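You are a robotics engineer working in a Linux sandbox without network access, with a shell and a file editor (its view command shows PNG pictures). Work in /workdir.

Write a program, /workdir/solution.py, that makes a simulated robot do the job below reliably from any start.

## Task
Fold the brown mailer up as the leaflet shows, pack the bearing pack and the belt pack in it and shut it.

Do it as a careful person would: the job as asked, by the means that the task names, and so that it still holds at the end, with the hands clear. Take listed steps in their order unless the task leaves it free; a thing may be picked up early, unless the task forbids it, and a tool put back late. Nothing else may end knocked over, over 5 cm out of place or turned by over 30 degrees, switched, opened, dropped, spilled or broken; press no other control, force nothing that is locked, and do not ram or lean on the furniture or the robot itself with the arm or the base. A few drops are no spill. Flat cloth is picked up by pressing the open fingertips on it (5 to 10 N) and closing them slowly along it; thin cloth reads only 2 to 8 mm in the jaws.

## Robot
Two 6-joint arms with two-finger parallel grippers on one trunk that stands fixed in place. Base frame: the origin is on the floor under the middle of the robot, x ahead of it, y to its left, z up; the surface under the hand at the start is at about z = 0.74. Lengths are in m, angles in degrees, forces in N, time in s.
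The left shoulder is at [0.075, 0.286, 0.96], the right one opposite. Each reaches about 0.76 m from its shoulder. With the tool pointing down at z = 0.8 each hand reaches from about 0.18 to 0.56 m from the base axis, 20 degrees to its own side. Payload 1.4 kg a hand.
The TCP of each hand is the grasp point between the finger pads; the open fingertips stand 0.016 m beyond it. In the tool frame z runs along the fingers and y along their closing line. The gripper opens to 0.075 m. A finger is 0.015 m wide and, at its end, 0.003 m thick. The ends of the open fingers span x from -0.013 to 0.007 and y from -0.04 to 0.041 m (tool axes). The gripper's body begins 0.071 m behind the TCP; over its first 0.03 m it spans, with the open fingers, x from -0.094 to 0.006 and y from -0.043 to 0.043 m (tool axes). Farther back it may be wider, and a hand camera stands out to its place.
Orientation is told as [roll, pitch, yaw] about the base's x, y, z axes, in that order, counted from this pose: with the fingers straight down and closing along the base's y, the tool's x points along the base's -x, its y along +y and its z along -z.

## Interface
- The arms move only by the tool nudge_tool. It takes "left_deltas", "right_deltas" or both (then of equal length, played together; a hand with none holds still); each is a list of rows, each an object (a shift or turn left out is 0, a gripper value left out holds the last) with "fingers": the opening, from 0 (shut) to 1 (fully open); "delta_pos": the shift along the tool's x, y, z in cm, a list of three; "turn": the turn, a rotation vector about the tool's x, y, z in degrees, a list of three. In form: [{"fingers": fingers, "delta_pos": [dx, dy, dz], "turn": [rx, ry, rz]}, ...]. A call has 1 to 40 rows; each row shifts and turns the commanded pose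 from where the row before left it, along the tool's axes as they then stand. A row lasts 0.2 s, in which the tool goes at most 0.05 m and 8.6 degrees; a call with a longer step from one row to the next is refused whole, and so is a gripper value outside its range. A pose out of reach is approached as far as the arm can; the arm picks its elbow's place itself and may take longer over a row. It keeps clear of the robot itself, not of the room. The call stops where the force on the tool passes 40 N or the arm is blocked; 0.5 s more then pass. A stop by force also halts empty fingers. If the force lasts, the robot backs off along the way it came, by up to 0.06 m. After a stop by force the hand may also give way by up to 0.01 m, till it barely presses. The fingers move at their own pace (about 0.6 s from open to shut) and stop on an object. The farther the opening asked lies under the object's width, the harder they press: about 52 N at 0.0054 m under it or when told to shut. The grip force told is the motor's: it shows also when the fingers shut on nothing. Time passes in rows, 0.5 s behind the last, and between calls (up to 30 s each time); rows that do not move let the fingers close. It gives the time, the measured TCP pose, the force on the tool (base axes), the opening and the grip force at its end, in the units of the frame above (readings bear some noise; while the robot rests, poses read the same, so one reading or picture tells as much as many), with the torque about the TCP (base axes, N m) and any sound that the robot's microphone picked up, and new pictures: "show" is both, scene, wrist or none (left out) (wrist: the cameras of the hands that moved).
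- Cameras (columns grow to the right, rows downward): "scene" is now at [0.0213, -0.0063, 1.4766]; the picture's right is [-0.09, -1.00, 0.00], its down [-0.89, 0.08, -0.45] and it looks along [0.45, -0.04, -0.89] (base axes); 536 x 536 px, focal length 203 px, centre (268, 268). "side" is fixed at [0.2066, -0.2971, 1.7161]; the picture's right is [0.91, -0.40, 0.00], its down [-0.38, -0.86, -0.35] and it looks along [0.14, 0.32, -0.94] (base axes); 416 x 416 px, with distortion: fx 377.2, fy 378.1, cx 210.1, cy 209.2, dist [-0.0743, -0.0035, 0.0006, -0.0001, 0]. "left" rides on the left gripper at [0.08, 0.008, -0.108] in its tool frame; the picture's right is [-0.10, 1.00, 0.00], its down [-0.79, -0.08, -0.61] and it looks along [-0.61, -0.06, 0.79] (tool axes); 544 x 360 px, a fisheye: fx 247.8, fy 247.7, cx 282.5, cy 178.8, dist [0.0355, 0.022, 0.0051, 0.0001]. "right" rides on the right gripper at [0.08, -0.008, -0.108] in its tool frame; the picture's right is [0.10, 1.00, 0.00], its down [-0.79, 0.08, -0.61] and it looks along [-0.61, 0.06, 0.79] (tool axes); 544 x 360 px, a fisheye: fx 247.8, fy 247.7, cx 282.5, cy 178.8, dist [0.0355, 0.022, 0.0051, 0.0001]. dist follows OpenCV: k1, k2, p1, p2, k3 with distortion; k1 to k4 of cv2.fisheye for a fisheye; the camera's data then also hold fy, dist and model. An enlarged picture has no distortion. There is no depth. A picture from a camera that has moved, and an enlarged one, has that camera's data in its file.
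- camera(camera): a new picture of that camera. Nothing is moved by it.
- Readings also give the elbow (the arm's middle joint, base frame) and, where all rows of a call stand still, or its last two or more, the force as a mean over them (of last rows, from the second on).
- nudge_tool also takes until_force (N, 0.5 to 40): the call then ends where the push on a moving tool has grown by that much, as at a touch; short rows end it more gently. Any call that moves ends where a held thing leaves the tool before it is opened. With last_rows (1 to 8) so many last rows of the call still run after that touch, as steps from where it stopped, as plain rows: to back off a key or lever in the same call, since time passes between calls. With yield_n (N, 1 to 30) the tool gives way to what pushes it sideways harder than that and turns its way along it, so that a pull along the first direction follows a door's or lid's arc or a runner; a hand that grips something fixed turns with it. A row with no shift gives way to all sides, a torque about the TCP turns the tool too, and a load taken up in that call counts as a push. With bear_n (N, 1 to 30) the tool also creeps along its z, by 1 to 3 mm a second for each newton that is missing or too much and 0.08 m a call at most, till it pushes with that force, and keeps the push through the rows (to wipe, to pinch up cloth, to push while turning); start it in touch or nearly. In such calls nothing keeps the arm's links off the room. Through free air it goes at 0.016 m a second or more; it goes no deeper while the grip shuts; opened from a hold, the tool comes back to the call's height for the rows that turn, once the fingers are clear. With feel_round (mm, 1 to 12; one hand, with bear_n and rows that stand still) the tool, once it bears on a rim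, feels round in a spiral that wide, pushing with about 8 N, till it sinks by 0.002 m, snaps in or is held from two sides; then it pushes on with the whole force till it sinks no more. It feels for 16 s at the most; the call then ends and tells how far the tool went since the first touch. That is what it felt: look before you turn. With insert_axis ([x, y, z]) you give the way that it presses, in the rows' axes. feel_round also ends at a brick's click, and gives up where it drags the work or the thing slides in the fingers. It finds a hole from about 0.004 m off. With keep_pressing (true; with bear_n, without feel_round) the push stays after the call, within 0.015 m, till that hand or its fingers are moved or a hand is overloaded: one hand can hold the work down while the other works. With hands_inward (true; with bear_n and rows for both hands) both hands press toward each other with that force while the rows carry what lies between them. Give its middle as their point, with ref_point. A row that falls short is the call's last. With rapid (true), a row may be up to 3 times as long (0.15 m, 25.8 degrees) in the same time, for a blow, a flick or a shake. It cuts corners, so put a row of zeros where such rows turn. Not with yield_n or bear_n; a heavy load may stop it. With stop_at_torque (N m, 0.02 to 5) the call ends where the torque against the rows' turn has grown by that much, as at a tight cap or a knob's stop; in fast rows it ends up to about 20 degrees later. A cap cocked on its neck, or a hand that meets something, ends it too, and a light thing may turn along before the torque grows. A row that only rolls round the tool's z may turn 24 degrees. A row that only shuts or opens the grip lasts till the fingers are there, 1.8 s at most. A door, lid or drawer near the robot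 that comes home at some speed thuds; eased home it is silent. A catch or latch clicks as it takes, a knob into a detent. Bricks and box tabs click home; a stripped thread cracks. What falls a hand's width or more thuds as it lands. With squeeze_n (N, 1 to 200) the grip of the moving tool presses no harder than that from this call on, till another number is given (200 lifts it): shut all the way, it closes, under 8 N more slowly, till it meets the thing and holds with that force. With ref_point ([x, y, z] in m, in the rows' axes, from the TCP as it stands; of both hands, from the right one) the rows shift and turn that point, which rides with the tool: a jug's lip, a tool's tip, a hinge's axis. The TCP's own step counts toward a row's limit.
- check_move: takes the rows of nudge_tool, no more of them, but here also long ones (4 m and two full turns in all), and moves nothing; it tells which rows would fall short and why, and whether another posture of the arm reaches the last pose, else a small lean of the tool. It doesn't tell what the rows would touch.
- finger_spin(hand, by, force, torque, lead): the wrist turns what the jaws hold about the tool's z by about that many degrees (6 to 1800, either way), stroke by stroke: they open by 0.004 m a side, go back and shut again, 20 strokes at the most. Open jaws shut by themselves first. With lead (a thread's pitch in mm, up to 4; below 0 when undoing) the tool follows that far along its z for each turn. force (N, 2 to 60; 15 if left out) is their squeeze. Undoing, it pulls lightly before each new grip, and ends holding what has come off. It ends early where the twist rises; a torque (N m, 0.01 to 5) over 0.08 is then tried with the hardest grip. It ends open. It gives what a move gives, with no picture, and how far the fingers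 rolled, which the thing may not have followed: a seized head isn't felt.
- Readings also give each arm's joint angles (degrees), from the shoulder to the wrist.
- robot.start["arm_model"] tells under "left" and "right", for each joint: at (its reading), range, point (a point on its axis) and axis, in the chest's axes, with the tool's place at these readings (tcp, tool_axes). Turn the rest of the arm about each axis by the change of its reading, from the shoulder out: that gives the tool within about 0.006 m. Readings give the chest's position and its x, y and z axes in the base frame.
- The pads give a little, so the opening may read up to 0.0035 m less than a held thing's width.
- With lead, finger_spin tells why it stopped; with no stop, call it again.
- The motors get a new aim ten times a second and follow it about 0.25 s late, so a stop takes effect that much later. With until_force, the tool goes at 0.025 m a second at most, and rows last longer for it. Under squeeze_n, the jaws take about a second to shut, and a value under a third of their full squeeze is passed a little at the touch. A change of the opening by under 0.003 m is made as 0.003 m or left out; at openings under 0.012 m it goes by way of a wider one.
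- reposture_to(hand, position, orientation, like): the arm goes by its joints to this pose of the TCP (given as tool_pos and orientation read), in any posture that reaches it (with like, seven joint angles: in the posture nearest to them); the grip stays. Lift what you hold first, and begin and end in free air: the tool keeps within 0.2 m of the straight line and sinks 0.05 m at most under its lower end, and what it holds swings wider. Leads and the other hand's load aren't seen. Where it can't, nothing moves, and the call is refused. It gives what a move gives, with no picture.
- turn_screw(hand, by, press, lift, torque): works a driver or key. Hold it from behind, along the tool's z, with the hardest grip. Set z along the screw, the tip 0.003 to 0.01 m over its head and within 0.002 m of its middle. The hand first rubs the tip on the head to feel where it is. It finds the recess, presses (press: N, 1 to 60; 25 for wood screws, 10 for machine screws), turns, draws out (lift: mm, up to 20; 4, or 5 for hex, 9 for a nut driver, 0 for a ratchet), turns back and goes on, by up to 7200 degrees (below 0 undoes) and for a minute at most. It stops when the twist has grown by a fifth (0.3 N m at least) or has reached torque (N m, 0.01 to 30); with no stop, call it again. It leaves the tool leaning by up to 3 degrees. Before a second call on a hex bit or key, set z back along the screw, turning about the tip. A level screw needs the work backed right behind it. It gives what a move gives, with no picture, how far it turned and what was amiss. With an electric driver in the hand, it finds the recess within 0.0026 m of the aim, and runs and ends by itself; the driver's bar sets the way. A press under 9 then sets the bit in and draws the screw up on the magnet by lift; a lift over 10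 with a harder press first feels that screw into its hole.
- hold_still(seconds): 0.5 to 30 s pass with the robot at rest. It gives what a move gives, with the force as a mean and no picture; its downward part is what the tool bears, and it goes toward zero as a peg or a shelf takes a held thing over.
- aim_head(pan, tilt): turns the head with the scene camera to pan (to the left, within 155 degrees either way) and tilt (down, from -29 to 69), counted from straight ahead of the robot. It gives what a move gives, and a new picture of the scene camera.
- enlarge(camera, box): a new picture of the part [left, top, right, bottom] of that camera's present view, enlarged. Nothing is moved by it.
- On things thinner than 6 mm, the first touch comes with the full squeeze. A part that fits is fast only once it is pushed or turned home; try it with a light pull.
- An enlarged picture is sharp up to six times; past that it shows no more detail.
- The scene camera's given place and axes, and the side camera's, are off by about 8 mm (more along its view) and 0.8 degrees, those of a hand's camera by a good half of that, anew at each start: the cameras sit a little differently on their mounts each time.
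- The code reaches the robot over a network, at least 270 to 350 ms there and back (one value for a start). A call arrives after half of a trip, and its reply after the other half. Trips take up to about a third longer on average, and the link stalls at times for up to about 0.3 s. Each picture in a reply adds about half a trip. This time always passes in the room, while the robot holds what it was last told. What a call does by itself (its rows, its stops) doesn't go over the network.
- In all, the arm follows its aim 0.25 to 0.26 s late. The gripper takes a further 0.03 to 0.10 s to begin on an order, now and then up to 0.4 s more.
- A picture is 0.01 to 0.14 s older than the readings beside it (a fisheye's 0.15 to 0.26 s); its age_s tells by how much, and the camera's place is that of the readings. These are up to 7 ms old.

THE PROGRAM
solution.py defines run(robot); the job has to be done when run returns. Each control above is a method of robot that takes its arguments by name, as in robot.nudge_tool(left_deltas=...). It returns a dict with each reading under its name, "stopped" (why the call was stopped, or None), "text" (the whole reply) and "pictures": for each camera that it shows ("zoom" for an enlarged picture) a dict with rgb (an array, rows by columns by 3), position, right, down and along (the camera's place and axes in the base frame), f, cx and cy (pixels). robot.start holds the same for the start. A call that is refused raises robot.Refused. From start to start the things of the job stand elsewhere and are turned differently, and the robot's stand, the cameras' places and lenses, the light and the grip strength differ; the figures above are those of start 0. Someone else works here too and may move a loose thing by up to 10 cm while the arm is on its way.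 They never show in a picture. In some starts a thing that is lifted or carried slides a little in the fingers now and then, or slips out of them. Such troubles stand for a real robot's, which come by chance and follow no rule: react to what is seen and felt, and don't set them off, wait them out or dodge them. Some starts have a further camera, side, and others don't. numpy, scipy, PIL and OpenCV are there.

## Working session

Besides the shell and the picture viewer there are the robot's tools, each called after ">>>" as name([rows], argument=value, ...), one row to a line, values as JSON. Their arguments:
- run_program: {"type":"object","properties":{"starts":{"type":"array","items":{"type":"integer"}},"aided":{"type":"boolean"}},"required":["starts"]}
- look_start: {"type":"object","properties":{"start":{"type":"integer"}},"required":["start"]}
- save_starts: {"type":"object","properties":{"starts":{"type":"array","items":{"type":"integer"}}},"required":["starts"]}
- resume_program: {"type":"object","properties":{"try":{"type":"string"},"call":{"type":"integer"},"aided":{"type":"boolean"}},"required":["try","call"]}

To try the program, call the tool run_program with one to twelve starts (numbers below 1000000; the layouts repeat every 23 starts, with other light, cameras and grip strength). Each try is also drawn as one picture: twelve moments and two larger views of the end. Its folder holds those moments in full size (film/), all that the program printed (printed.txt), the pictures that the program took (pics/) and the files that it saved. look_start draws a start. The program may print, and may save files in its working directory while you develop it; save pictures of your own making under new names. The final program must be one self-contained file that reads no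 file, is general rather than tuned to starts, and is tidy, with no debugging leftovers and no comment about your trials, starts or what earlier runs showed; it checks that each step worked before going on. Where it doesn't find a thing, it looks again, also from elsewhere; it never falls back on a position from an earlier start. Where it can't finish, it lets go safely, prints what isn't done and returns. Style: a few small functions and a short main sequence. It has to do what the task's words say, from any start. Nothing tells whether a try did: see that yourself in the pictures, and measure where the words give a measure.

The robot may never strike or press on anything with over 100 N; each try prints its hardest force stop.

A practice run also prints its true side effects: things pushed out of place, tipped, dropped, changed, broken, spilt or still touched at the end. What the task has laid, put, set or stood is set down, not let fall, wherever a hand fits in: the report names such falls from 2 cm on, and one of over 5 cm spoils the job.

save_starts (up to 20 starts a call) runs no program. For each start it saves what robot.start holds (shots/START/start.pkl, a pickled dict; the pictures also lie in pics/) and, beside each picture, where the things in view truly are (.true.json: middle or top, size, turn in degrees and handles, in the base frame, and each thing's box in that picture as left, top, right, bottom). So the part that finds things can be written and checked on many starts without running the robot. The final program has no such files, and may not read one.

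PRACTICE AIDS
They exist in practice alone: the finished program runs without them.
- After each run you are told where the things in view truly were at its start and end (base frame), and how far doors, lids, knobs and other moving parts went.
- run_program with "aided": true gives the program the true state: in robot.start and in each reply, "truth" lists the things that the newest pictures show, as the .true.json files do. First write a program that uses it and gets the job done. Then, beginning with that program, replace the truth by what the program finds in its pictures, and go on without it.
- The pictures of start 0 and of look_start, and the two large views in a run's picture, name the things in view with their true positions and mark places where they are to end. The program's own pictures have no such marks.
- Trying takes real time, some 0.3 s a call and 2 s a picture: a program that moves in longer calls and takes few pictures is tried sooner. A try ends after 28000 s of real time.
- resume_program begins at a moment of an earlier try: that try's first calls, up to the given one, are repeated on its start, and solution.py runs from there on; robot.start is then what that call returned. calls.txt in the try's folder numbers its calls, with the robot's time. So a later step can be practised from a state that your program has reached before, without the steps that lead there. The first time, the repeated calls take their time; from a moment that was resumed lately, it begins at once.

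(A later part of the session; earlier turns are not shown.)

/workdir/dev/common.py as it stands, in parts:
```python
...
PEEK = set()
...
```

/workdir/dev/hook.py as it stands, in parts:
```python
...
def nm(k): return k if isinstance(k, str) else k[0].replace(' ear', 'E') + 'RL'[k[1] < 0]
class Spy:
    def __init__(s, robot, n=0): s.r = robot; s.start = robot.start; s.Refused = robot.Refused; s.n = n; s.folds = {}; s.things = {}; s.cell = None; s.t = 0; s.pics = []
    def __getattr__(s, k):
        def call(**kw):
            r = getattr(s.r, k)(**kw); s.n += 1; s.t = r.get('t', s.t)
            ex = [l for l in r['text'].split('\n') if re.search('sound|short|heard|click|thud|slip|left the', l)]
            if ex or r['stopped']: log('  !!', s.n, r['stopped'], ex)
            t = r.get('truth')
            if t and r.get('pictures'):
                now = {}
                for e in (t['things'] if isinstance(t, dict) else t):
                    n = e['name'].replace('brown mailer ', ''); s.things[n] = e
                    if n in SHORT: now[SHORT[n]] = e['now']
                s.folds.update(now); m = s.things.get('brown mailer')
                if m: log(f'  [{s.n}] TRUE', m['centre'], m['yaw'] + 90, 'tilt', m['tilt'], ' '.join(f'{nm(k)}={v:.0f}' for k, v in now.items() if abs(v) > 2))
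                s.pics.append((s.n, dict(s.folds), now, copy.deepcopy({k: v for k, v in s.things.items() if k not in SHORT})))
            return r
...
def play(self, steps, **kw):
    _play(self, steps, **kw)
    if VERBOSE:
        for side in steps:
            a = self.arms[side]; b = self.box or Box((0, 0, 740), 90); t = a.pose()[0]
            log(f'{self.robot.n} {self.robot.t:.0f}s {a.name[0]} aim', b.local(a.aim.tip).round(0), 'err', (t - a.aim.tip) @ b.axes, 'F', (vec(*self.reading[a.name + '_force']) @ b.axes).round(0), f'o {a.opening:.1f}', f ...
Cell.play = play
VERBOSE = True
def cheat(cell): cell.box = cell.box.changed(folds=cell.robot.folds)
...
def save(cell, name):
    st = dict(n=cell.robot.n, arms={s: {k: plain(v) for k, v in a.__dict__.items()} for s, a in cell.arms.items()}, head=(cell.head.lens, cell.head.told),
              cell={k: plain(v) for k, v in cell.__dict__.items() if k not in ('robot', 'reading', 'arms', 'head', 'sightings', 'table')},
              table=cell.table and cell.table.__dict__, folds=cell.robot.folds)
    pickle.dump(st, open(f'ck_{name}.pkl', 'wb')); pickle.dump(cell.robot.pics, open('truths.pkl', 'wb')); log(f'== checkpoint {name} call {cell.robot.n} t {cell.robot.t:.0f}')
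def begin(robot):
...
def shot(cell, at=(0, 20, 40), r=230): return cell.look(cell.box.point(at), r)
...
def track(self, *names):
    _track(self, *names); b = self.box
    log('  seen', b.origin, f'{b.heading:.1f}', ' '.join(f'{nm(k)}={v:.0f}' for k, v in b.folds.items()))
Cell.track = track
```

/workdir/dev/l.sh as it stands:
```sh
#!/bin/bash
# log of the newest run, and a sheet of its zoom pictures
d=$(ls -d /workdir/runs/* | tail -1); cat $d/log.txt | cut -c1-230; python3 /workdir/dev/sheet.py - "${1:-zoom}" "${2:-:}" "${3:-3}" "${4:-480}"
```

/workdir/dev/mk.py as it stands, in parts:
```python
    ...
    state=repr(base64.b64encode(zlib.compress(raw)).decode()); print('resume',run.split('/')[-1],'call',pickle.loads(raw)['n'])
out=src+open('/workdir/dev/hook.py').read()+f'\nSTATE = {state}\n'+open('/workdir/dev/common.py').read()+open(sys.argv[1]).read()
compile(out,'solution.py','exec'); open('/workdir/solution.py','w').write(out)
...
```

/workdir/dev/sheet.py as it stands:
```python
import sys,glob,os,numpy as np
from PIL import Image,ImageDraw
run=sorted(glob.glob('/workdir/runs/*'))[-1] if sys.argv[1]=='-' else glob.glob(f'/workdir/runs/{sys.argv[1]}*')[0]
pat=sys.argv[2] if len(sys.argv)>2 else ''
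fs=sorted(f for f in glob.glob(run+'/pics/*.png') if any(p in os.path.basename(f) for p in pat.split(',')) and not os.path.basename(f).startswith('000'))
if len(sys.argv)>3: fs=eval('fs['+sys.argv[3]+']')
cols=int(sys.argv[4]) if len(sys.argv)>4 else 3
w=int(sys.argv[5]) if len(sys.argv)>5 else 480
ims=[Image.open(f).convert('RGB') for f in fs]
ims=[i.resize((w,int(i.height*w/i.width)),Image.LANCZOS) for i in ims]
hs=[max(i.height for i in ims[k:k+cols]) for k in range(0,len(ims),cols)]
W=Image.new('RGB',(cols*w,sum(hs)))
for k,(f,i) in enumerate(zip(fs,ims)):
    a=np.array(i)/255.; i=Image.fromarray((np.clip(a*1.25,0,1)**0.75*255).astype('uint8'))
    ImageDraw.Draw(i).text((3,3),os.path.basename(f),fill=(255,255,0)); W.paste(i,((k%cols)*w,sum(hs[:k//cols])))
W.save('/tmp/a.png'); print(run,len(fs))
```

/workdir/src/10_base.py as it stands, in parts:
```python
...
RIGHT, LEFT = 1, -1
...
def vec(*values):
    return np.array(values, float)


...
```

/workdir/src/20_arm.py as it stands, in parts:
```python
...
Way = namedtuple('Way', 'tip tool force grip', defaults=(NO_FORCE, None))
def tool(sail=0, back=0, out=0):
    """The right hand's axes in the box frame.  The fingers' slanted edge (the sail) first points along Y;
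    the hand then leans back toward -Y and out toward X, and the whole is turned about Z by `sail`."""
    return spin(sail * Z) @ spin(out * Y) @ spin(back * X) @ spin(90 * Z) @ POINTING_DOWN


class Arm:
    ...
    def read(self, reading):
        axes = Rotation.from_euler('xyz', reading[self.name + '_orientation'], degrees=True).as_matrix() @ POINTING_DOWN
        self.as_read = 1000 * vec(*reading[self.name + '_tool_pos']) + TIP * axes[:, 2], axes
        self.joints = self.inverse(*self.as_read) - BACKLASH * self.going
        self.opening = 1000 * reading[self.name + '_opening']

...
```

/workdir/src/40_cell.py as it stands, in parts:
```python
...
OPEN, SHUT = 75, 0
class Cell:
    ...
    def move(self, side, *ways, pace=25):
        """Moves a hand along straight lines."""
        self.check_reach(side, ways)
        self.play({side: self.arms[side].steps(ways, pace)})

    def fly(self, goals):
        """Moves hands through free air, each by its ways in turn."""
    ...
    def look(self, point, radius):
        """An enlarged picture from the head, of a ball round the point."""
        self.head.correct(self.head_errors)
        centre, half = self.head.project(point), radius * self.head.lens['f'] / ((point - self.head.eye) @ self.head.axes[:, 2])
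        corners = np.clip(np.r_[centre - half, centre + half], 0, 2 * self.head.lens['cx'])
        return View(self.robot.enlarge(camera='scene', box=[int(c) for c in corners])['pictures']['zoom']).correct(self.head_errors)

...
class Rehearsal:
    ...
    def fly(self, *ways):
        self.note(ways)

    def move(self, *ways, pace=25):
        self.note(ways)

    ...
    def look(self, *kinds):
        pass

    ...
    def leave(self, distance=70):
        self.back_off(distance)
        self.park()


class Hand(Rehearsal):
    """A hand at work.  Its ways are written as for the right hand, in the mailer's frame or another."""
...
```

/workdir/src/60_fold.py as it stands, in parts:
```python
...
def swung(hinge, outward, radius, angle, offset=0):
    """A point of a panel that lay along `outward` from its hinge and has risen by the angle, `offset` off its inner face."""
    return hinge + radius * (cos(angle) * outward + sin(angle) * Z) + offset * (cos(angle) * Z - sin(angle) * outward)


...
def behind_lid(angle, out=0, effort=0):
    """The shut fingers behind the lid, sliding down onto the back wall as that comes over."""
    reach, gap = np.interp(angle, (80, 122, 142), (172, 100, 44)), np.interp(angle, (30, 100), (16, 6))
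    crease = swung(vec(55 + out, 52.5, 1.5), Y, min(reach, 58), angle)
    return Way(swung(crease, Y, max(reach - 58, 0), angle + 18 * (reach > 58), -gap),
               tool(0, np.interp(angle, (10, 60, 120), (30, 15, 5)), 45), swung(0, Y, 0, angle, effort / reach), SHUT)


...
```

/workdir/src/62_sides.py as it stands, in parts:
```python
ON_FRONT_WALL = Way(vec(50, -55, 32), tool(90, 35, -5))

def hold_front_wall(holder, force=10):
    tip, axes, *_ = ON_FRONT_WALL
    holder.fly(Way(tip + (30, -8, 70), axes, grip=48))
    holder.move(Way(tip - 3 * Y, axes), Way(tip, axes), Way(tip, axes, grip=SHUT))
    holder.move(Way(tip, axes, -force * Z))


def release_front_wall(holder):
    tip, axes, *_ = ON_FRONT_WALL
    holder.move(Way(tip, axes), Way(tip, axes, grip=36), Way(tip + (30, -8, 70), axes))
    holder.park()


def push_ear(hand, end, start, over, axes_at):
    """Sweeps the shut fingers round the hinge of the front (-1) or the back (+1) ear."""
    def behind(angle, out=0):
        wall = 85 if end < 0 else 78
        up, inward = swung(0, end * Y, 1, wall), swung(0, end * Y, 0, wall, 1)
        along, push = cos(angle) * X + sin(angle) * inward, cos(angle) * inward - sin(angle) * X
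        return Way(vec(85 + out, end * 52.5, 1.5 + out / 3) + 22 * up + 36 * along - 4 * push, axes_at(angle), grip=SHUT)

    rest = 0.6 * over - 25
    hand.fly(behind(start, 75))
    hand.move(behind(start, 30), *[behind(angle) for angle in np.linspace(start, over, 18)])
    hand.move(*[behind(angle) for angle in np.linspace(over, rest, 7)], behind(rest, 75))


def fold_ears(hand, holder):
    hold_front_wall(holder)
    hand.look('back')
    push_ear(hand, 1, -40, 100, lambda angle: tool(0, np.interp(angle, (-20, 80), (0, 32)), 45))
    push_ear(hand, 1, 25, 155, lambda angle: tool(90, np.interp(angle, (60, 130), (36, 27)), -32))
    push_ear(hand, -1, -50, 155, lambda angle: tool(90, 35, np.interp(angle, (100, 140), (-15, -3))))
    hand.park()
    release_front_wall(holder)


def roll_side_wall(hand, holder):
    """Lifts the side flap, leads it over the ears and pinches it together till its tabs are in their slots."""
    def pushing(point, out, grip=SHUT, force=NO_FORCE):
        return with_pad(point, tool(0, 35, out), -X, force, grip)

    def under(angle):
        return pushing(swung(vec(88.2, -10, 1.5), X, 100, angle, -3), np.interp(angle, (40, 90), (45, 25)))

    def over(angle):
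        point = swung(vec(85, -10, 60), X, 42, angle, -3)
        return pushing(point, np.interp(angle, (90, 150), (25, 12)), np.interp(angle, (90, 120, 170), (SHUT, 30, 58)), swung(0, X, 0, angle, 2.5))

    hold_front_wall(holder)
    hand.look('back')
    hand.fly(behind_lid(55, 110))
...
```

View /tmp/a.png

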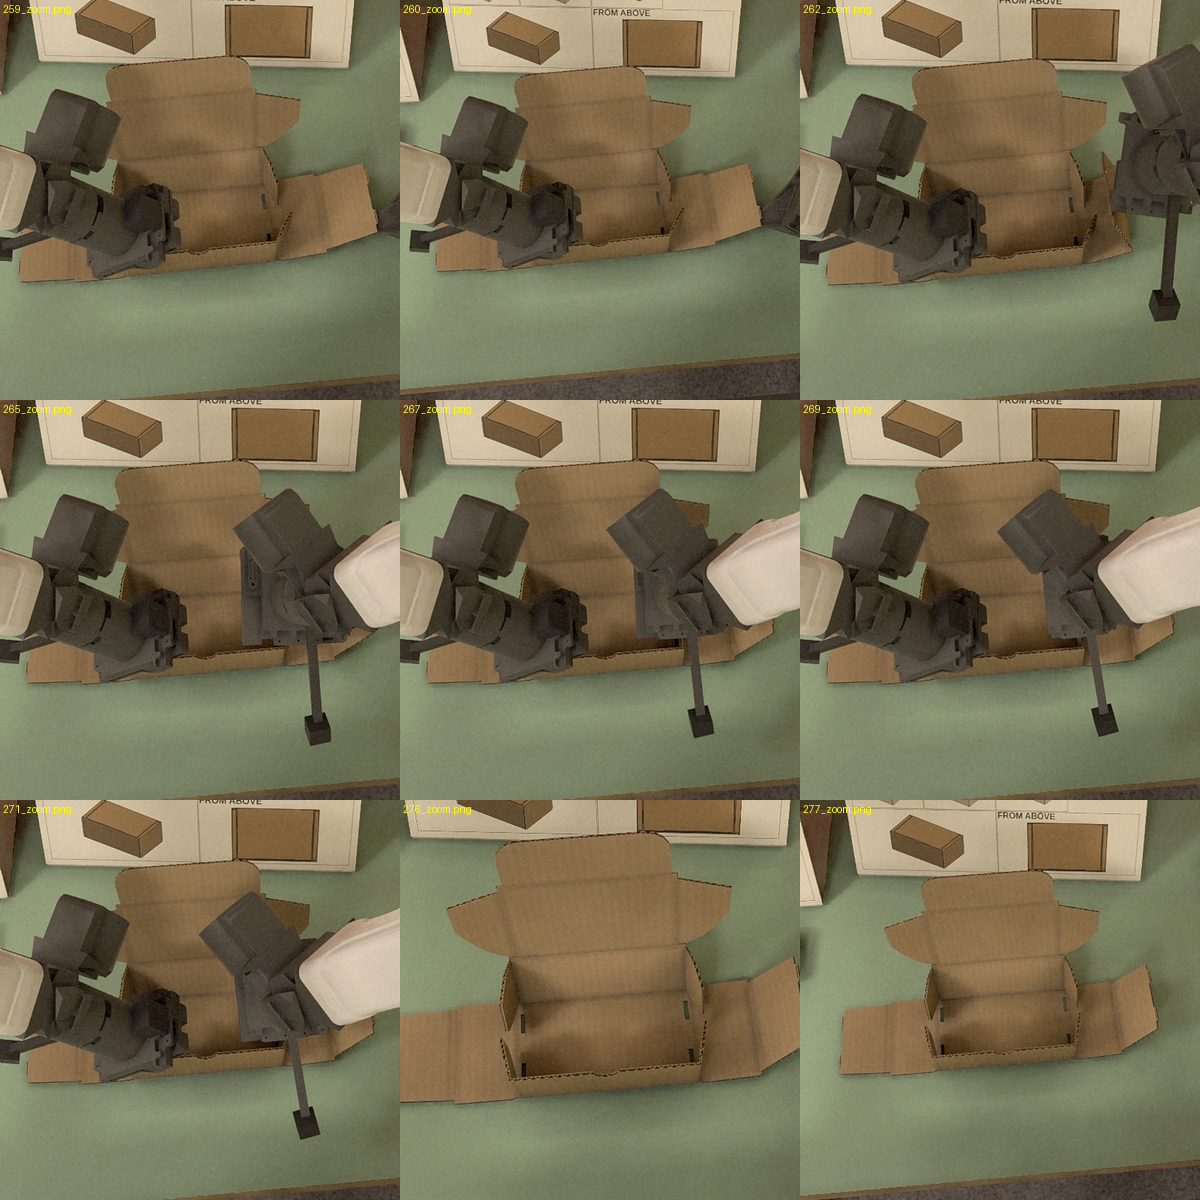

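```bash
cd /workdir; python3 - <<'EOF'
s=open('src/62_sides.py').read()
s=s.replace("Way(vec(50, -55, 32), tool(90, 35, -5))","Way(vec(38, -55, 34), tool(90, 38, -5))").replace("(30, -8, 70)","(12, -8, 60)")
s=s.replace("def behind(angle, out=0):","def behind(angle, out=0, force=0):").replace("axes_at(angle), grip=SHUT)","axes_at(angle), force * push, SHUT)")
s=s.replace("*[behind(angle) for angle in np.linspace(start, over, 18)]","*[behind(angle, 0, np.interp(angle, (start, start + 60), (0, 1.2))) for angle in np.linspace(start, over, 18)]")
a=s.index("    hold_front_wall(holder)\n    hand.look('back')\n    hand.fly(behind_lid")
s=s[:a]+'''    hold_front_wall(holder)
    if lift:
        hand.look()
        hand.fly(pushing(vec(245, -20, 40), 45))
        holder.move(ON_FRONT_WALL._replace(tip=ON_FRONT_WALL.tip + (0, 4, 32)))
        hand.move(pushing(vec(228, -20, 7), 45), pushing(vec(188, -20, 7), 45), under(15))
        holder.move(ON_FRONT_WALL, ON_FRONT_WALL, ON_FRONT_WALL._replace(force=-10 * Z), pace=12)
        hand.move(*[under(angle, 1) for angle in range(20, 81, 10)], *[under(angle) for angle in range(70, 19, -10)], pushing(vec(245, -20, 40), 45))
    hand.fly(pushing(vec(245, -20, 110), 45), behind_lid(55, 140))
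    hand.move(*[behind_lid(angle) for angle in (55, 70, 80, 90, 96, 85, 70, 60)], behind_lid(60, 140))
    hand.fly(pushing(vec(245, -20, 110), 45))
    hand.look('outer', 'rim', 'inner')
    hand.move(pushing(vec(225, -10, 20), 45), under(10), *[under(angle, np.interp(angle, (20, 70, 90), (0, 1, 2))) for angle in range(20, 91, 10)])
    hand.move(*[over(angle) for angle in range(90, 196, 7)])
    hand.move(pushing(vec(47, -10, 42), 10, 46), pushing(vec(54, -10, 30), 5, 39))
    hand.move(*[pushing(vec(91 - grip, -10, 30), 0, grip) for grip in (32, 26, 20, 14)], Way(vec(85, -10, 30), tool(0, 35), grip=SHUT))
    if leave:
        hand.move(Way(vec(85, -10, 30), tool(0, 35), grip=40))
        hand.leave()
        release_front_wall(holder)


'''
s=s.replace("def roll_side_wall(hand, holder):","def roll_side_wall(hand, holder, lift=True, leave=True):")
s=s.replace('''    def under(angle):
        return pushing(swung(vec(88.2, -10, 1.5), X, 100, angle, -3), np.interp(angle, (40, 90), (45, 25)))''','''    def under(angle, force=0):
        return pushing(swung(vec(88.2, -10, 1.5), X, 100, angle, -3), np.interp(angle, (40, 90), (45, 25)), SHUT, swung(0, X, 0, angle, force))''')
open('src/62_sides.py','w').write(s)
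s=open('dev/hook.py').read()
s=s.replace("' '.join(f'{nm(k)}={v:.0f}' for k, v in b.folds.items()))","' '.join(f'{nm(k)}={b.folds[k]:.0f}' for k in names))")
s=s.replace("    if VERBOSE:\n        for side in steps:\n","    if VERBOSE:\n        for side in steps:\n            if self.arms[side].aim.tip[2] > 925 and self.arms[side].aim.tip[0] < 230: continue\n")
s=s.replace("' '.join(f'{nm(k)}={v:.0f}' for k, v in now.items() if abs(v) > 2))","' '.join(f'{nm(k)}={v:.0f}' for k, v in sorted(now.items(), key=str) if abs(v - was.get(k, 0)) > 1.5 or k in ('back',)))")
s=s.replace("s.folds.update(now); m =","was = dict(s.shown); s.shown.update({k: v for k, v in now.items() if abs(v - was.get(k, 0)) > 1.5}); s.folds.update(now); m =").replace("s.pics = []","s.pics = []; s.shown = {}")
open('dev/hook.py','w').write(s)
EOF
cat > dev/x.py <<'EOF'
def run(robot):
    cell = begin(robot); PEEK.update(['roll_side_wall']); cheat(cell)
    roll_side_wall(Hand(cell, RIGHT), Hand(cell, LEFT), lift=False)
    shot(cell, r=130); cheat(cell); cell.track(); save(cell, 'sideR')
    roll_side_wall(Hand(cell, LEFT), Hand(cell, RIGHT))
    shot(cell, r=130); cheat(cell); save(cell, 'sideL')
EOF
python3 dev/mk.py dev/x.py 046 j7
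```

```text
resume 046_start0 call 224
dry run: worst margin [np.float64(16.607243067960905), ('left', array([-195.,  131.,  154.]))]
```

>>> resume_program(try="046_start0", call=224, aided=true)

```text
start 0: the program ran to its end; ended at 676 s after 57 calls; force stops 0; side effects: none; picture: runs/047_start0/film.png
truly, at the start (base frame, m): brown mailer middle [0.391, -0.078, 0.741], turned -73.0 degrees; bearing pack middle [0.341, 0.198, 0.748], turned -30.0 degrees; brown mailer inside top [0.395, -0.077, 0.743], turned -73.0 degrees; belt pack middle [0.318, -0.303, 0.748], turned -83.0 degrees; brown mailer right front ear middle [0.347, -0.205, 0.741], turned to -0.0 degrees (shut 90.0, open 0.0); brown mailer left front ear middle [0.283, 0.001, 0.741], turned to -0.0 degrees (shut 90.0, open 0.0); brown mailer left inner wall middle [0.337, 0.095, 0.741], turned to 0.0 degrees (shut 90.0, open 0.0); brown mailer left wall top middle [0.347, 0.065, 0.741], turned to 0.0 degrees (shut 90.0, open 0.0); brown mailer right outer wall middle [0.426, -0.19, 0.741], turned to -0.0 degrees (shut 90.0, open 0.0); brown mailer right wall top middle [0.436, -0.221, 0.741], turned to 0.0 degrees (shut 90.0, open 0.0); brown mailer left outer wall middle [0.356, 0.034, 0.741], turned to -0.0 degrees (shut 90.0, open 0.0); brown mailer front wall middle [0.314, -0.102, 0.741], turned to 0.0 degrees (shut 90.0, open 0.0); brown mailer right inner wall middle [0.445, -0.252, 0.741], turned to 0.0 degrees (shut 90.0, open 0.0); brown mailer left back ear middle [0.436, 0.049, 0.741], turned to 0.0 degrees (shut 90.0, open 0.0); brown mailer right back ear middle [0.5, -0.157, 0.741], turned to 0.0 degrees (shut 90.0, open 0.0); brown mailer back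 wall middle [0.469, -0.054, 0.741], turned to -0.0 degrees (shut 90.0, open 0.0)
truly, at the end (base frame, m): brown mailer middle [0.449, 0.026, 0.741], turned -94.0 degrees; bearing pack middle [0.301, 0.347, 0.748], turned 11.0 degrees; brown mailer inside top [0.453, 0.026, 0.743], turned -94.0 degrees; belt pack middle [0.671, -0.308, 0.748], turned -1.0 degrees; silicone sock middle [0.323, 0.498, 0.75], turned -90.0 degrees; brown mailer right inner wall middle [0.436, -0.142, 0.775], turned to 0.5 degrees (shut 90.0, open 0.0); brown mailer left inner wall middle [0.457, 0.138, 0.82], turned to 20.5 degrees (shut 90.0, open 0.0); brown mailer left wall top middle [0.458, 0.15, 0.791], turned to 41.0 degrees (shut 90.0, open 0.0); brown mailer left front ear middle [0.421, 0.118, 0.772], turned to 79.1 degrees (shut 90.0, open 0.0); brown mailer right wall top middle [0.438, -0.122, 0.75], turned to 43.7 degrees (shut 90.0, open 0.0); brown mailer left outer wall middle [0.457, 0.132, 0.764], turned to 51.8 degrees (shut 90.0, open 0.0); brown mailer right front ear middle [0.407, -0.061, 0.772], turned to 77.3 degrees (shut 90.0, open 0.0); brown mailer right outer wall middle [0.44, -0.091, 0.745], turned to 5.9 degrees (shut 90.0, open 0.0); brown mailer left lid wing middle [0.521, 0.119, 0.849], turned to -0.0 degrees (shut 90.0, open 0.0); brown mailer front wall middle [0.392, 0.03, 0.77], turned to 80.4 degrees (shut 90.0, open 0.0); brown mailer right lid wing middle [0.506, -0.077, 0.849], turned to -0.0 degrees (shut 90.0, open 0.0)
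truly, parts that move: brown mailer right front ear turns from 90 (shut) to 0 (open) degrees: -0 at the start, -23.2 to 142.5 on the way, 77.3 at the end; brown mailer left front ear turns from 90 (shut) to 0 (open) degrees: -0 at the start, -23.2 to 143.9 on the way, 79.1 at the end; brown mailer left inner wall turns from 90 (shut) to 0 (open) degrees: 0 at the start, 0 to 29.6 on the way, 20.5 at the end; brown mailer left wall top turns from 90 (shut) to 0 (open) degrees: 0 at the start, -0.1 to 75.3 on the way, 41 at the end; brown mailer right outer wall turns from 90 (shut) to 0 (open) degrees: -0 at the start, -0 to 21.8 on the way, 5.9 at the end; brown mailer right wall top turns from 90 (shut) to 0 (open) degrees: 0 at the start, -0.6 to 79.8 on the way, 43.7 at the end; brown mailer left outer wall turns from 90 (shut) to 0 (open) degrees: -0 at the start, -0 to 92.7 on the way, 51.8 at the end; brown mailer front wall turns from 90 (shut) to 0 (open) degrees: 0 at the start, 0 to 87.1 on the way, 80.4 at the end
```

```bash
cd /workdir; dev/l.sh zoom -1: 1 500
```

```text
225 557s l aim [-50. -63.  94.] err [ 1.4  1.5 -2.1] F [-2. -6.  0.] o 48.0 
226 560s l aim [-38. -55.  34.] err [-1.1 -3.4 -1.9] F [-2. -5.  1.] o 2.4 g 49
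227 562s l aim [-38. -55.  34.] err [-3.3 -5.4 -4.4] F [-3. -5. 15.] o 2.4 g 49
228 566s r aim [195. 131. 154.] err [-0.8 -0.2  2.5] F [ -1. -11.  -1.] o 0.0 
229 573s r aim [195. 117. 161.] err [3.4 4.2 1.3] F [ -1. -11.  -1.] o 0.0 
  [230] TRUE [0.427, 0.035, 0.742] 0.0 tilt 0 back=80 front=86 lid=16 backEL=79 backER=77 frontEL=78 frontER=77
231 576s r aim [245. -20. 110.] err [-3.  -3.3 -1.2] F [ 1.  6. -2.] o 0.0 
  [232] TRUE [0.427, 0.035, 0.742] 0.0 tilt 0 back=80 rimR=44
  seen [428.8  29.8 740.3] 0.1 outerR=6 rimR=40 innerR=2
233 582s r aim [ 91. -10. 102.] err [-14.2  -3.1   8. ] F [ 4. -6. -0.] o 0.0 
  [234] TRUE [0.427, 0.035, 0.742] 0.0 tilt 0 back=79 outerR=6
235 586s r aim [ 72. -10.  46.] err [ 13.3 -16.3 -13. ] F [-0. -0.  3.] o 59.2 
  [236] TRUE [0.428, 0.035, 0.742] 0.0 tilt 0 back=79
237 588s r aim [ 73. -10.  28.] err [-0.1 -3.5  1.5] F [ 6. -6.  1.] o 39.2 
  [238] TRUE [0.428, 0.035, 0.742] 0.0 tilt 0 back=79 frontER=81
239 591s r aim [ 85. -10.  30.] err [-0.2  2.3  2.1] F [-4.  3.  0.] o 2.0 g 52
  [240] TRUE [0.428, 0.035, 0.742] 1.0 tilt 0 back=79 frontER=90
241 593s r aim [ 85. -10.  30.] err [-0.7  1.9  1.7] F [-5.  4. -0.] o 40.0 
  [242] TRUE [0.428, 0.035, 0.742] 1.0 tilt 0 back=79 frontER=78
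243 596s r aim [ 85. -50.  87.] err [-1.   0.4 -1.4] F [-3.  5. -1.] o 40.0 
245 602s l aim [-51. -60.  94.] err [0.1 4.8 1.2] F [ 2. -1. -5.] o 36.4 
  [247] TRUE [0.428, 0.035, 0.741] 1.0 tilt 0 front=81
  [248] TRUE [0.428, 0.035, 0.741] 1.0 tilt 0 
  seen [428.9  29.9 740.3] 0.0 
== checkpoint sideR call 248 t 606
249 611s r aim [ 50. -63.  94.] err [ 2.6 -4.1 -0.2] F [ 4. -6.  0.] o 48.0 
250 613s r aim [ 38. -55.  34.] err [ 6.2 -2.6 -2.6] F [ 4. -5.  2.] o 2.4 g 52
251 615s r aim [ 38. -55.  34.] err [ 8.9 -4.5 -6.1] F [ 3. -1. 14.] o 2.4 g 52
  [252] TRUE [0.425, 0.036, 0.742] 0.0 tilt 0 back=77 front=86
  seen [426.5  30.5 740.3] -0.4 
253 619s l aim [-245.  -20.   40.] err [ 2.  -4.3 -3.5] F [-0.  1.  3.] o 0.0 
254 621s r aim [ 39. -48.  66.] err [ 3.9  0.7 -2.4] F [-1. -1. -4.] o 2.4 g 52
  [255] TRUE [0.43, 0.039, 0.758] 0.0 tilt 19 back=74 front=66
256 624s l aim [-186.  -10.   24.] err [-2.   2.1 -3.8] F [-2. -2. -3.] o 0.0 
  [257] TRUE [0.433, 0.025, 0.757] -1.0 tilt 14 back=73 front=71 innerL=5 outerL=9 rimL=6
258 627s r aim [ 39. -52.  34.] err [10.8  6.4 -5.4] F [-1.  3. 15.] o 2.4 g 52
  [259] TRUE [0.438, 0.031, 0.742] -2.0 tilt 0 back=73 front=84 innerL=8 outerL=14 rimL=9
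260 633s l aim [-245.  -20.   40.] err [-1.  -0.4 -3.4] F [ 2. -0. -5.] o 0.0 
  [261] TRUE [0.438, 0.031, 0.742] -2.0 tilt 0 back=73 innerL=1 outerL=33 rimL=1
262 637s l aim [-195.  131.  154.] err [ 4.8 -1.5 -4.9] F [  3. -14.  -2.] o 0.0 
263 643s l aim [-195.  117.  161.] err [-2.9  2.  -0.4] F [  3. -13.  -1.] o 0.0 
  [264] TRUE [0.438, 0.031, 0.742] -2.0 tilt 0 back=80
265 646s l aim [-245.  -20.  110.] err [ 0.8 -3.7 -1.5] F [-2.  5. -3.] o 0.0 
  [266] TRUE [0.438, 0.031, 0.742] -2.0 tilt 0 back=80
  seen [439.3  25.6 740.3] -2.2 outerL=26 rimL=-6 innerL=7
267 652s l aim [-91. -10. 101.] err [ 8.1 -3.4  1.8] F [-3. -1. -4.] o 0.0 
  [268] TRUE [0.438, 0.031, 0.742] -2.0 tilt 0 backEL=90 frontEL=90 innerL=7 outerL=90 rimL=8
269 657s l aim [-72. -10.  46.] err [ 7.  -1.3 21.1] F [ -2. -10.  27.] o 58.4 
  [270] TRUE [0.439, 0.031, 0.741] -2.0 tilt 0 backEL=97 innerL=12 rimL=67
271 659s l aim [-73. -10.  28.] err [ 9.1 15.9 34.6] F [ -5. -14.  18.] o 39.2 
  [272] TRUE [0.451, 0.025, 0.741] -5.0 tilt 0 front=81 backEL=104 frontEL=110 innerL=17 outerL=93 rimL=69
273 662s l aim [-85. -10.  30.] err [10.5 22.7 35.5] F [ 1. -2.  9.] o 0.0 
  [274] TRUE [0.451, 0.025, 0.741] -5.0 tilt 0 backEL=95 frontEL=90 innerL=28 outerL=90 rimL=64
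275 664s l aim [-85. -10.  30.] err [11.8 23.9 35.1] F [ 0. -3.  9.] o 40.0 
  [276] TRUE [0.451, 0.025, 0.741] -5.0 tilt 0 backEL=84 frontEL=85 innerL=30 outerL=72 rimL=75
277 666s l aim [-85. -50.  87.] err [-3.7 -1.3 -2.8] F [ 2.  5. -1.] o 40.0 
279 671s r aim [ 49. -72.  94.] err [ 2.9 -5.9 -3.5] F [-1. -1. -4.] o 36.0 
  [281] TRUE [0.449, 0.026, 0.741] -4.0 tilt 0 frontEL=79 innerL=20 outerL=52 rimL=41
== checkpoint sideL call 281 t 675
/workdir/runs/047_start0 1
```

View /tmp/a.png

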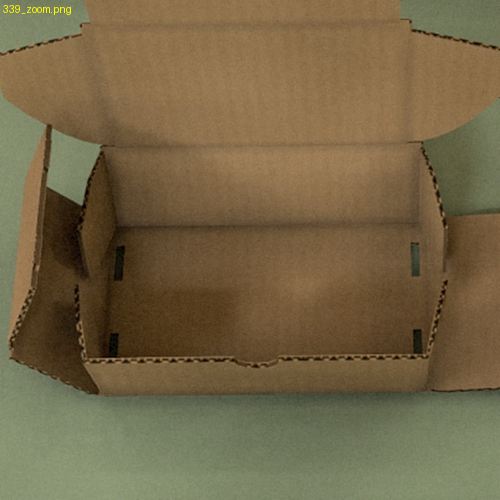

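```bash
cd /workdir; python3 - <<'EOF'
s=open('src/62_sides.py').read()
s=s.replace("np.interp(angle, (90, 120, 170), (SHUT, 30, 58)), swung(0, X, 0, angle, 2.5))","np.interp(angle, (90, 135), (SHUT, OPEN)), swung(0, X, 0, angle, np.interp(angle, (90, 180), (1.2, 3))))")
s=s.replace("(20, 70, 90), (0, 1, 2)","(20, 70), (0, 1)")
s=s.replace("pushing(vec(47, -10, 42), 10, 46), pushing(vec(54, -10, 30), 5, 39)","pushing(vec(45, -10, 48), 10, 58, -2 * Z), pushing(vec(48, -10, 40), 8, 48, -Z), pushing(vec(54, -10, 30), 5, 39)")
open('src/62_sides.py','w').write(s)
EOF
cat > dev/x.py <<'EOF'
def run(robot):
    cell = begin(robot); PEEK.update(['roll_side_wall']); cheat(cell); cell.track()
    hand = Hand(cell, LEFT)
    roll_side_wall(hand, Hand(cell, RIGHT), lift=False, leave=False)
    cheat(cell); save(cell, 'pinched')
    hand.move(Way(vec(85, -10, 30), tool(0, 35), grip=40)); shot(cell, r=130)
    hand.leave(); shot(cell, r=130)
EOF
python3 dev/mk.py dev/x.py 047 sideL
```

```text
resume 047_start0 call 281
dry run: worst margin [np.float64(10.436874288526408), ('left', array([-195.,  131.,  154.]))]
```

>>> resume_program(try="047_start0", call=281, aided=true)

```text
start 0: the program crashed; ended at 685 s after 4 calls; force stops 0; side effects: spares box front is still touched; picture: runs/048_start0/film.png
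truly, at the start (base frame, m): brown mailer middle [0.391, -0.078, 0.741], turned -73.0 degrees; bearing pack middle [0.341, 0.198, 0.748], turned -30.0 degrees; brown mailer inside top [0.395, -0.077, 0.743], turned -73.0 degrees; belt pack middle [0.318, -0.303, 0.748], turned -83.0 degrees; brown mailer right front ear middle [0.347, -0.205, 0.741], turned to -0.0 degrees (shut 90.0, open 0.0); brown mailer left front ear middle [0.283, 0.001, 0.741], turned to -0.0 degrees (shut 90.0, open 0.0); brown mailer left inner wall middle [0.337, 0.095, 0.741], turned to 0.0 degrees (shut 90.0, open 0.0); brown mailer left wall top middle [0.347, 0.065, 0.741], turned to 0.0 degrees (shut 90.0, open 0.0); brown mailer right outer wall middle [0.426, -0.19, 0.741], turned to -0.0 degrees (shut 90.0, open 0.0); brown mailer right wall top middle [0.436, -0.221, 0.741], turned to 0.0 degrees (shut 90.0, open 0.0); brown mailer left outer wall middle [0.356, 0.034, 0.741], turned to -0.0 degrees (shut 90.0, open 0.0); brown mailer front wall middle [0.314, -0.102, 0.741], turned to 0.0 degrees (shut 90.0, open 0.0); brown mailer right inner wall middle [0.445, -0.252, 0.741], turned to 0.0 degrees (shut 90.0, open 0.0); brown mailer left back ear middle [0.436, 0.049, 0.741], turned to 0.0 degrees (shut 90.0, open 0.0); brown mailer right back ear middle [0.5, -0.157, 0.741], turned to 0.0 degrees (shut 90.0, open 0.0); brown mailer back wall middle [0.469, -0.054, 0.741], turned to -0.0 degrees (shut 90.0, open 0.0)
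truly, at the end (base frame, m): brown mailer middle [0.443, 0.028, 0.742], turned -94.0 degrees; bearing pack middle [0.301, 0.347, 0.748], turned 11.0 degrees; brown mailer inside top [0.447, 0.028, 0.743], turned -94.0 degrees; belt pack middle [0.671, -0.308, 0.748], turned -1.0 degrees; brown mailer right front ear middle [0.405, -0.059, 0.771], turned to 77.3 degrees (shut 90.0, open 0.0); brown mailer front wall middle [0.389, 0.032, 0.77], turned to 85.7 degrees (shut 90.0, open 0.0); brown mailer right outer wall middle [0.435, -0.089, 0.745], turned to 5.9 degrees (shut 90.0, open 0.0); brown mailer right back ear middle [0.475, -0.065, 0.774], turned to 76.4 degrees (shut 90.0, open 0.0); brown mailer right wall top middle [0.433, -0.12, 0.75], turned to 43.5 degrees (shut 90.0, open 0.0); brown mailer right inner wall middle [0.431, -0.14, 0.774], turned to 0.5 degrees (shut 90.0, open 0.0); brown mailer back wall middle [0.503, 0.024, 0.77], turned to 75.0 degrees (shut 90.0, open 0.0); brown mailer left front ear middle [0.418, 0.118, 0.771], turned to 82.6 degrees (shut 90.0, open 0.0); brown mailer right lid wing middle [0.503, -0.074, 0.849], turned to -0.0 degrees (shut 90.0, open 0.0); brown mailer lid middle [0.51, 0.023, 0.849], turned to 15.4 degrees (shut 90.0, open 0.0); brown mailer left back ear middle [0.487, 0.115, 0.774], turned to 78.7 degrees (shut 90.0, open 0.0); brown mailer left outer wall middle [0.451, 0.135, 0.764], turned to 49.8 degrees (shut 90.0, open 0.0)
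truly, parts that move: brown mailer right front ear turns from 90 (shut) to 0 (open) degrees: -0 at the start, -0 to 90.3 on the way, 77.3 at the end; brown mailer left front ear turns from 90 (shut) to 0 (open) degrees: -0 at the start, -0 to 110.6 on the way, 82.6 at the end; brown mailer left inner wall turns from 90 (shut) to 0 (open) degrees: 0 at the start, 0 to 29.6 on the way, 20.5 at the end; brown mailer left wall top turns from 90 (shut) to 0 (open) degrees: 0 at the start, -0.1 to 75.3 on the way, 41 at the end; brown mailer right outer wall turns from 90 (shut) to 0 (open) degrees: -0 at the start, -0 to 6 on the way, 5.9 at the end; brown mailer right wall top turns from 90 (shut) to 0 (open) degrees: 0 at the start, 0 to 43.9 on the way, 43.5 at the end; brown mailer left outer wall turns from 90 (shut) to 0 (open) degrees: -0 at the start, -0 to 92.7 on the way, 49.8 at the end; brown mailer front wall turns from 90 (shut) to 0 (open) degrees: 0 at the start, 0 to 87.1 on the way, 85.7 at the end
Traceback (most recent call last):
  File "solution.py", line 1362, in run
    roll_side_wall(hand, Hand(cell, RIGHT), lift=False, leave=False)
    ~~~~~~~~~~~~~~^^^^^^^^^^^^^^^^^^^^^^^^^^^^^^^^^^^^^^^^^^^^^^^^^^
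  File "solution.py", line 1139, in roll_side_wall
    hand.fly(pushing(vec(245, -20, 110), 45), behind_lid(55, 140))
    ~~~~~~~~^^^^^^^^^^^^^^^^^^^^^^^^^^^^^^^^^^^^^^^^^^^^^^^^^^^^^^
  File "solution.py", line 680, in fly
    self.cell.fly({self.side: self.placed(ways)})
    ~~~~~~~~~~~~~^^^^^^^^^^^^^^^^^^^^^^^^^^^^^^^^
  File "solution.py", line 569, in fly
    self.check_reach(side, ways)
    ~~~~~~~~~~~~~~~~^^^^^^^^^^^^
  File "solution.py", line 558, in check_reach
    raise Failed(f'the {self.arms[side].name} hand cannot reach its work')
<run_path>.Failed: the left hand cannot reach its work
```

```bash
cd /workdir; dev/l.sh zoom -1: 1 500
```

```text
  [282] TRUE [0.449, 0.026, 0.741] -4.0 tilt 0 front=80 frontEL=79 frontER=77 innerL=20 outerL=52 outerR=6 rimL=41 rimR=44
  seen [450.3  20.  740.3] -4.6 
283 681s r aim [ 50. -63.  94.] err [ 2.8 -6.4 -2.2] F [ 4. -6.  0.] o 48.0 
284 684s r aim [ 38. -55.  34.] err [ 4.6 -5.9 -2.9] F [ 5. -6.  3.] o 2.4 g 52
285 685s r aim [ 38. -55.  34.] err [ 7.6 -6.8 -6.2] F [-0.  2. 14.] o 2.4 g 52
/workdir/runs/048_start0 1
```

```bash
cd /workdir; python3 - <<'EOF'
s=open('src/62_sides.py').read()
a,b=s.index("    hand.fly(pushing(vec(245, -20, 110), 45), behind_lid"),s.index("    hand.look('outer', 'rim'")
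s=s[:a]+"    straighten_back_wall(hand)\n    hand.fly(pushing(vec(225, -10, 80), 45))\n"+s[b:]
s=s.replace("def roll_side_wall",'''def straighten_back_wall(hand):
    """The back wall sags at the least jolt; a light push on the lid sets it up again."""
    def behind(x, y, z):
        return Way(vec(x, y, z), tool(0, 15, 45), grip=SHUT)

    hand.fly(behind(200, 20, 135), behind(160, 100, 105))
    hand.move(behind(65, 100, 95), behind(65, 40, 95), behind(65, 95, 95), behind(160, 95, 105), behind(200, 20, 135))


def roll_side_wall''')
open('src/62_sides.py','w').write(s)
EOF
python3 dev/mk.py dev/x.py 047 sideL
```

```text
resume 047_start0 call 281
dry run: worst margin [np.float64(18.69127623830616), ('left', array([-266., -225.,  190.]))]
```

>>> resume_program(try="047_start0", call=281, aided=true)

```text
start 0: the program ran to its end; ended at 720 s after 21 calls; force stops 0; side effects: spares box front is still touched; picture: runs/049_start0/film.png
truly, at the start (base frame, m): brown mailer middle [0.391, -0.078, 0.741], turned -73.0 degrees; bearing pack middle [0.341, 0.198, 0.748], turned -30.0 degrees; brown mailer inside top [0.395, -0.077, 0.743], turned -73.0 degrees; belt pack middle [0.318, -0.303, 0.748], turned -83.0 degrees; brown mailer right front ear middle [0.347, -0.205, 0.741], turned to -0.0 degrees (shut 90.0, open 0.0); brown mailer left front ear middle [0.283, 0.001, 0.741], turned to -0.0 degrees (shut 90.0, open 0.0); brown mailer left inner wall middle [0.337, 0.095, 0.741], turned to 0.0 degrees (shut 90.0, open 0.0); brown mailer left wall top middle [0.347, 0.065, 0.741], turned to 0.0 degrees (shut 90.0, open 0.0); brown mailer right outer wall middle [0.426, -0.19, 0.741], turned to -0.0 degrees (shut 90.0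, open 0.0); brown mailer right wall top middle [0.436, -0.221, 0.741], turned to 0.0 degrees (shut 90.0, open 0.0); brown mailer left outer wall middle [0.356, 0.034, 0.741], turned to -0.0 degrees (shut 90.0, open 0.0); brown mailer front wall middle [0.314, -0.102, 0.741], turned to 0.0 degrees (shut 90.0, open 0.0); brown mailer right inner wall middle [0.445, -0.252, 0.741], turned to 0.0 degrees (shut 90.0, open 0.0); brown mailer left back ear middle [0.436, 0.049, 0.741], turned to 0.0 degrees (shut 90.0, open 0.0); brown mailer right back ear middle [0.5, -0.157, 0.741], turned to 0.0 degrees (shut 90.0, open 0.0); brown mailer back wall middle [0.469, -0.054, 0.741], turned to -0.0 degrees (shut 90.0, open 0.0)
truly, at the end (base frame, m): brown mailer middle [0.445, 0.025, 0.742], turned -95.0 degrees; bearing pack middle [0.301, 0.347, 0.748], turned 11.0 degrees; brown mailer inside top [0.449, 0.024, 0.743], turned -95.0 degrees; belt pack middle [0.671, -0.308, 0.748], turned -1.0 degrees; brown mailer right front ear middle [0.405, -0.062, 0.771], turned to 77.2 degrees (shut 90.0, open 0.0); brown mailer front wall middle [0.39, 0.03, 0.77], turned to 85.8 degrees (shut 90.0, open 0.0); brown mailer right outer wall middle [0.434, -0.092, 0.744], turned to 4.4 degrees (shut 90.0, open 0.0); brown mailer right back ear middle [0.474, -0.069, 0.774], turned to 76.4 degrees (shut 90.0, open 0.0); brown mailer right wall top middle [0.431, -0.123, 0.749], turned to 43.5 degrees (shut 90.0, open 0.0); brown mailer right inner wall middle [0.429, -0.144, 0.772], turned to 0.5 degrees (shut 90.0, open 0.0); brown mailer back wall middle [0.504, 0.019, 0.77], turned to 76.4 degrees (shut 90.0, open 0.0); brown mailer right lid wing middle [0.5, -0.079, 0.849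], turned to -0.0 degrees (shut 90.0, open 0.0); brown mailer left front ear middle [0.421, 0.117, 0.771], turned to 77.7 degrees (shut 90.0, open 0.0); brown mailer lid middle [0.509, 0.019, 0.849], turned to 15.7 degrees (shut 90.0, open 0.0); brown mailer left back ear middle [0.49, 0.11, 0.774], turned to 78.8 degrees (shut 90.0, open 0.0); brown mailer left outer wall middle [0.455, 0.139, 0.754], turned to 26.2 degrees (shut 90.0, open 0.0)
truly, parts that move: brown mailer right front ear turns from 90 (shut) to 0 (open) degrees: -0 at the start, -0 to 77.3 on the way, 77.2 at the end; brown mailer left front ear turns from 90 (shut) to 0 (open) degrees: -0 at the start, -0 to 115.6 on the way, 77.7 at the end; brown mailer left inner wall turns from 90 (shut) to 0 (open) degrees: 0 at the start, 0 to 29.8 on the way, 22 at the end; brown mailer left wall top turns from 90 (shut) to 0 (open) degrees: 0 at the start, 0 to 107.9 on the way, 66.3 at the end; brown mailer right outer wall turns from 90 (shut) to 0 (open) degrees: -0 at the start, -0 to 5.9 on the way, 4.4 at the end; brown mailer right wall top turns from 90 (shut) to 0 (open) degrees: 0 at the start, 0 to 43.7 on the way, 43.5 at the end; brown mailer left outer wall turns from 90 (shut) to 0 (open) degrees: -0 at the start, -0.1 to 64.9 on the way, 26.2 at the end; brown mailer front wall turns from 90 (shut) to 0 (open) degrees: 0 at the start, 0 to 85.9 on the way, 85.8 at the end
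```

```bash
cd /workdir; dev/l.sh zoom -1: 1 500
```

```text
  [282] TRUE [0.449, 0.026, 0.741] -4.0 tilt 0 front=80 frontEL=79 frontER=77 innerL=20 outerL=52 outerR=6 rimL=41 rimR=44
  seen [450.3  20.  740.3] -4.6 
283 681s r aim [ 50. -63.  94.] err [ 2.1 -6.7 -2. ] F [ 4. -6.  0.] o 48.0 
284 684s r aim [ 38. -55.  34.] err [ 4.9 -4.9 -2.7] F [ 5. -6.  3.] o 2.4 g 52
285 685s r aim [ 38. -55.  34.] err [ 8.  -5.9 -6.3] F [-1.  1. 14.] o 2.4 g 52
286 689s l aim [-160.  100.  105.] err [-1.8 -0.4 -6.1] F [  2. -12.   0.] o 0.0 
287 694s l aim [-200.   20.  135.] err [ 2.7 -1.1 -4.6] F [-2.  8. -1.] o 0.0 
288 696s l aim [-225.  -10.   80.] err [ 3.1 -2.6 -6.3] F [-1.  6. -3.] o 0.0 
  [289] TRUE [0.445, 0.028, 0.742] -4.0 tilt 0 back=79 front=86 lid=16 backER=76 outerL=48 outerR=4
  seen [445.4  22.5 740.3] -5.0 outerL=45 rimL=62 innerL=3
290 702s l aim [-91. -10. 101.] err [ 5.8 -0.9 -1.1] F [-0. -1. -4.] o 0.0 
  [291] TRUE [0.445, 0.028, 0.742] -4.0 tilt 0 backEL=82 frontEL=85 outerL=65 rimL=44
292 707s l aim [-80. -10.  44.] err [-28.5  -4.  -10.5] F [-2.  2.  6.] o 75.2 
  [293] TRUE [0.445, 0.028, 0.741] -4.0 tilt 0 backEL=79 frontEL=78 outerL=19 rimL=55
294 709s l aim [-73. -10.  28.] err [-42.7  -2.9  -4.6] F [-10.  -7.   6.] o 39.6 g 4
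  [295] TRUE [0.445, 0.027, 0.741] -5.0 tilt 0 frontEL=59 outerL=8 rimL=108
296 712s l aim [-85. -10.  30.] err [-47.7   2.2   1. ] F [-3.  6.  0.] o 4.4 g 15
  [297] TRUE [0.445, 0.025, 0.742] -5.0 tilt 0 frontEL=61 innerL=7 outerL=-0 rimL=97
== checkpoint pinched call 297 t 712
298 714s l aim [-85. -10.  30.] err [-20.2   3.6  -0.5] F [-1.  4. -1.] o 39.6 
  [299] TRUE [0.445, 0.025, 0.741] -5.0 tilt 0 frontEL=116 innerL=30 outerL=8 rimL=106
300 716s l aim [-85. -50.  87.] err [-5.3  3.5 -2.2] F [ 2.  6. -1.] o 39.6 
  [302] TRUE [0.445, 0.025, 0.742] -5.0 tilt 0 back=76 frontEL=78 outerL=26
/workdir/runs/049_start0 1
```

```bash
cd /workdir; sed -i 's/lift=False, leave=False/lift=True, leave=False/' dev/x.py; sed -i 's/swung(vec(88.2, -10, 1.5), X, 100, angle, -3)/swung(vec(88.2, -10, 1.5), X, 96, angle, -3)/; s/swung(vec(85, -10, 60), X, 42, angle, -3)/swung(vec(85, -10, 60), X, 38, angle, -3)/' src/62_sides.py; python3 dev/mk.py dev/x.py 046 j6
```

```text
resume 046_start0 call 193
dry run: worst margin [np.float64(18.69127623830616), ('left', array([-269., -207.,  190.]))]
```

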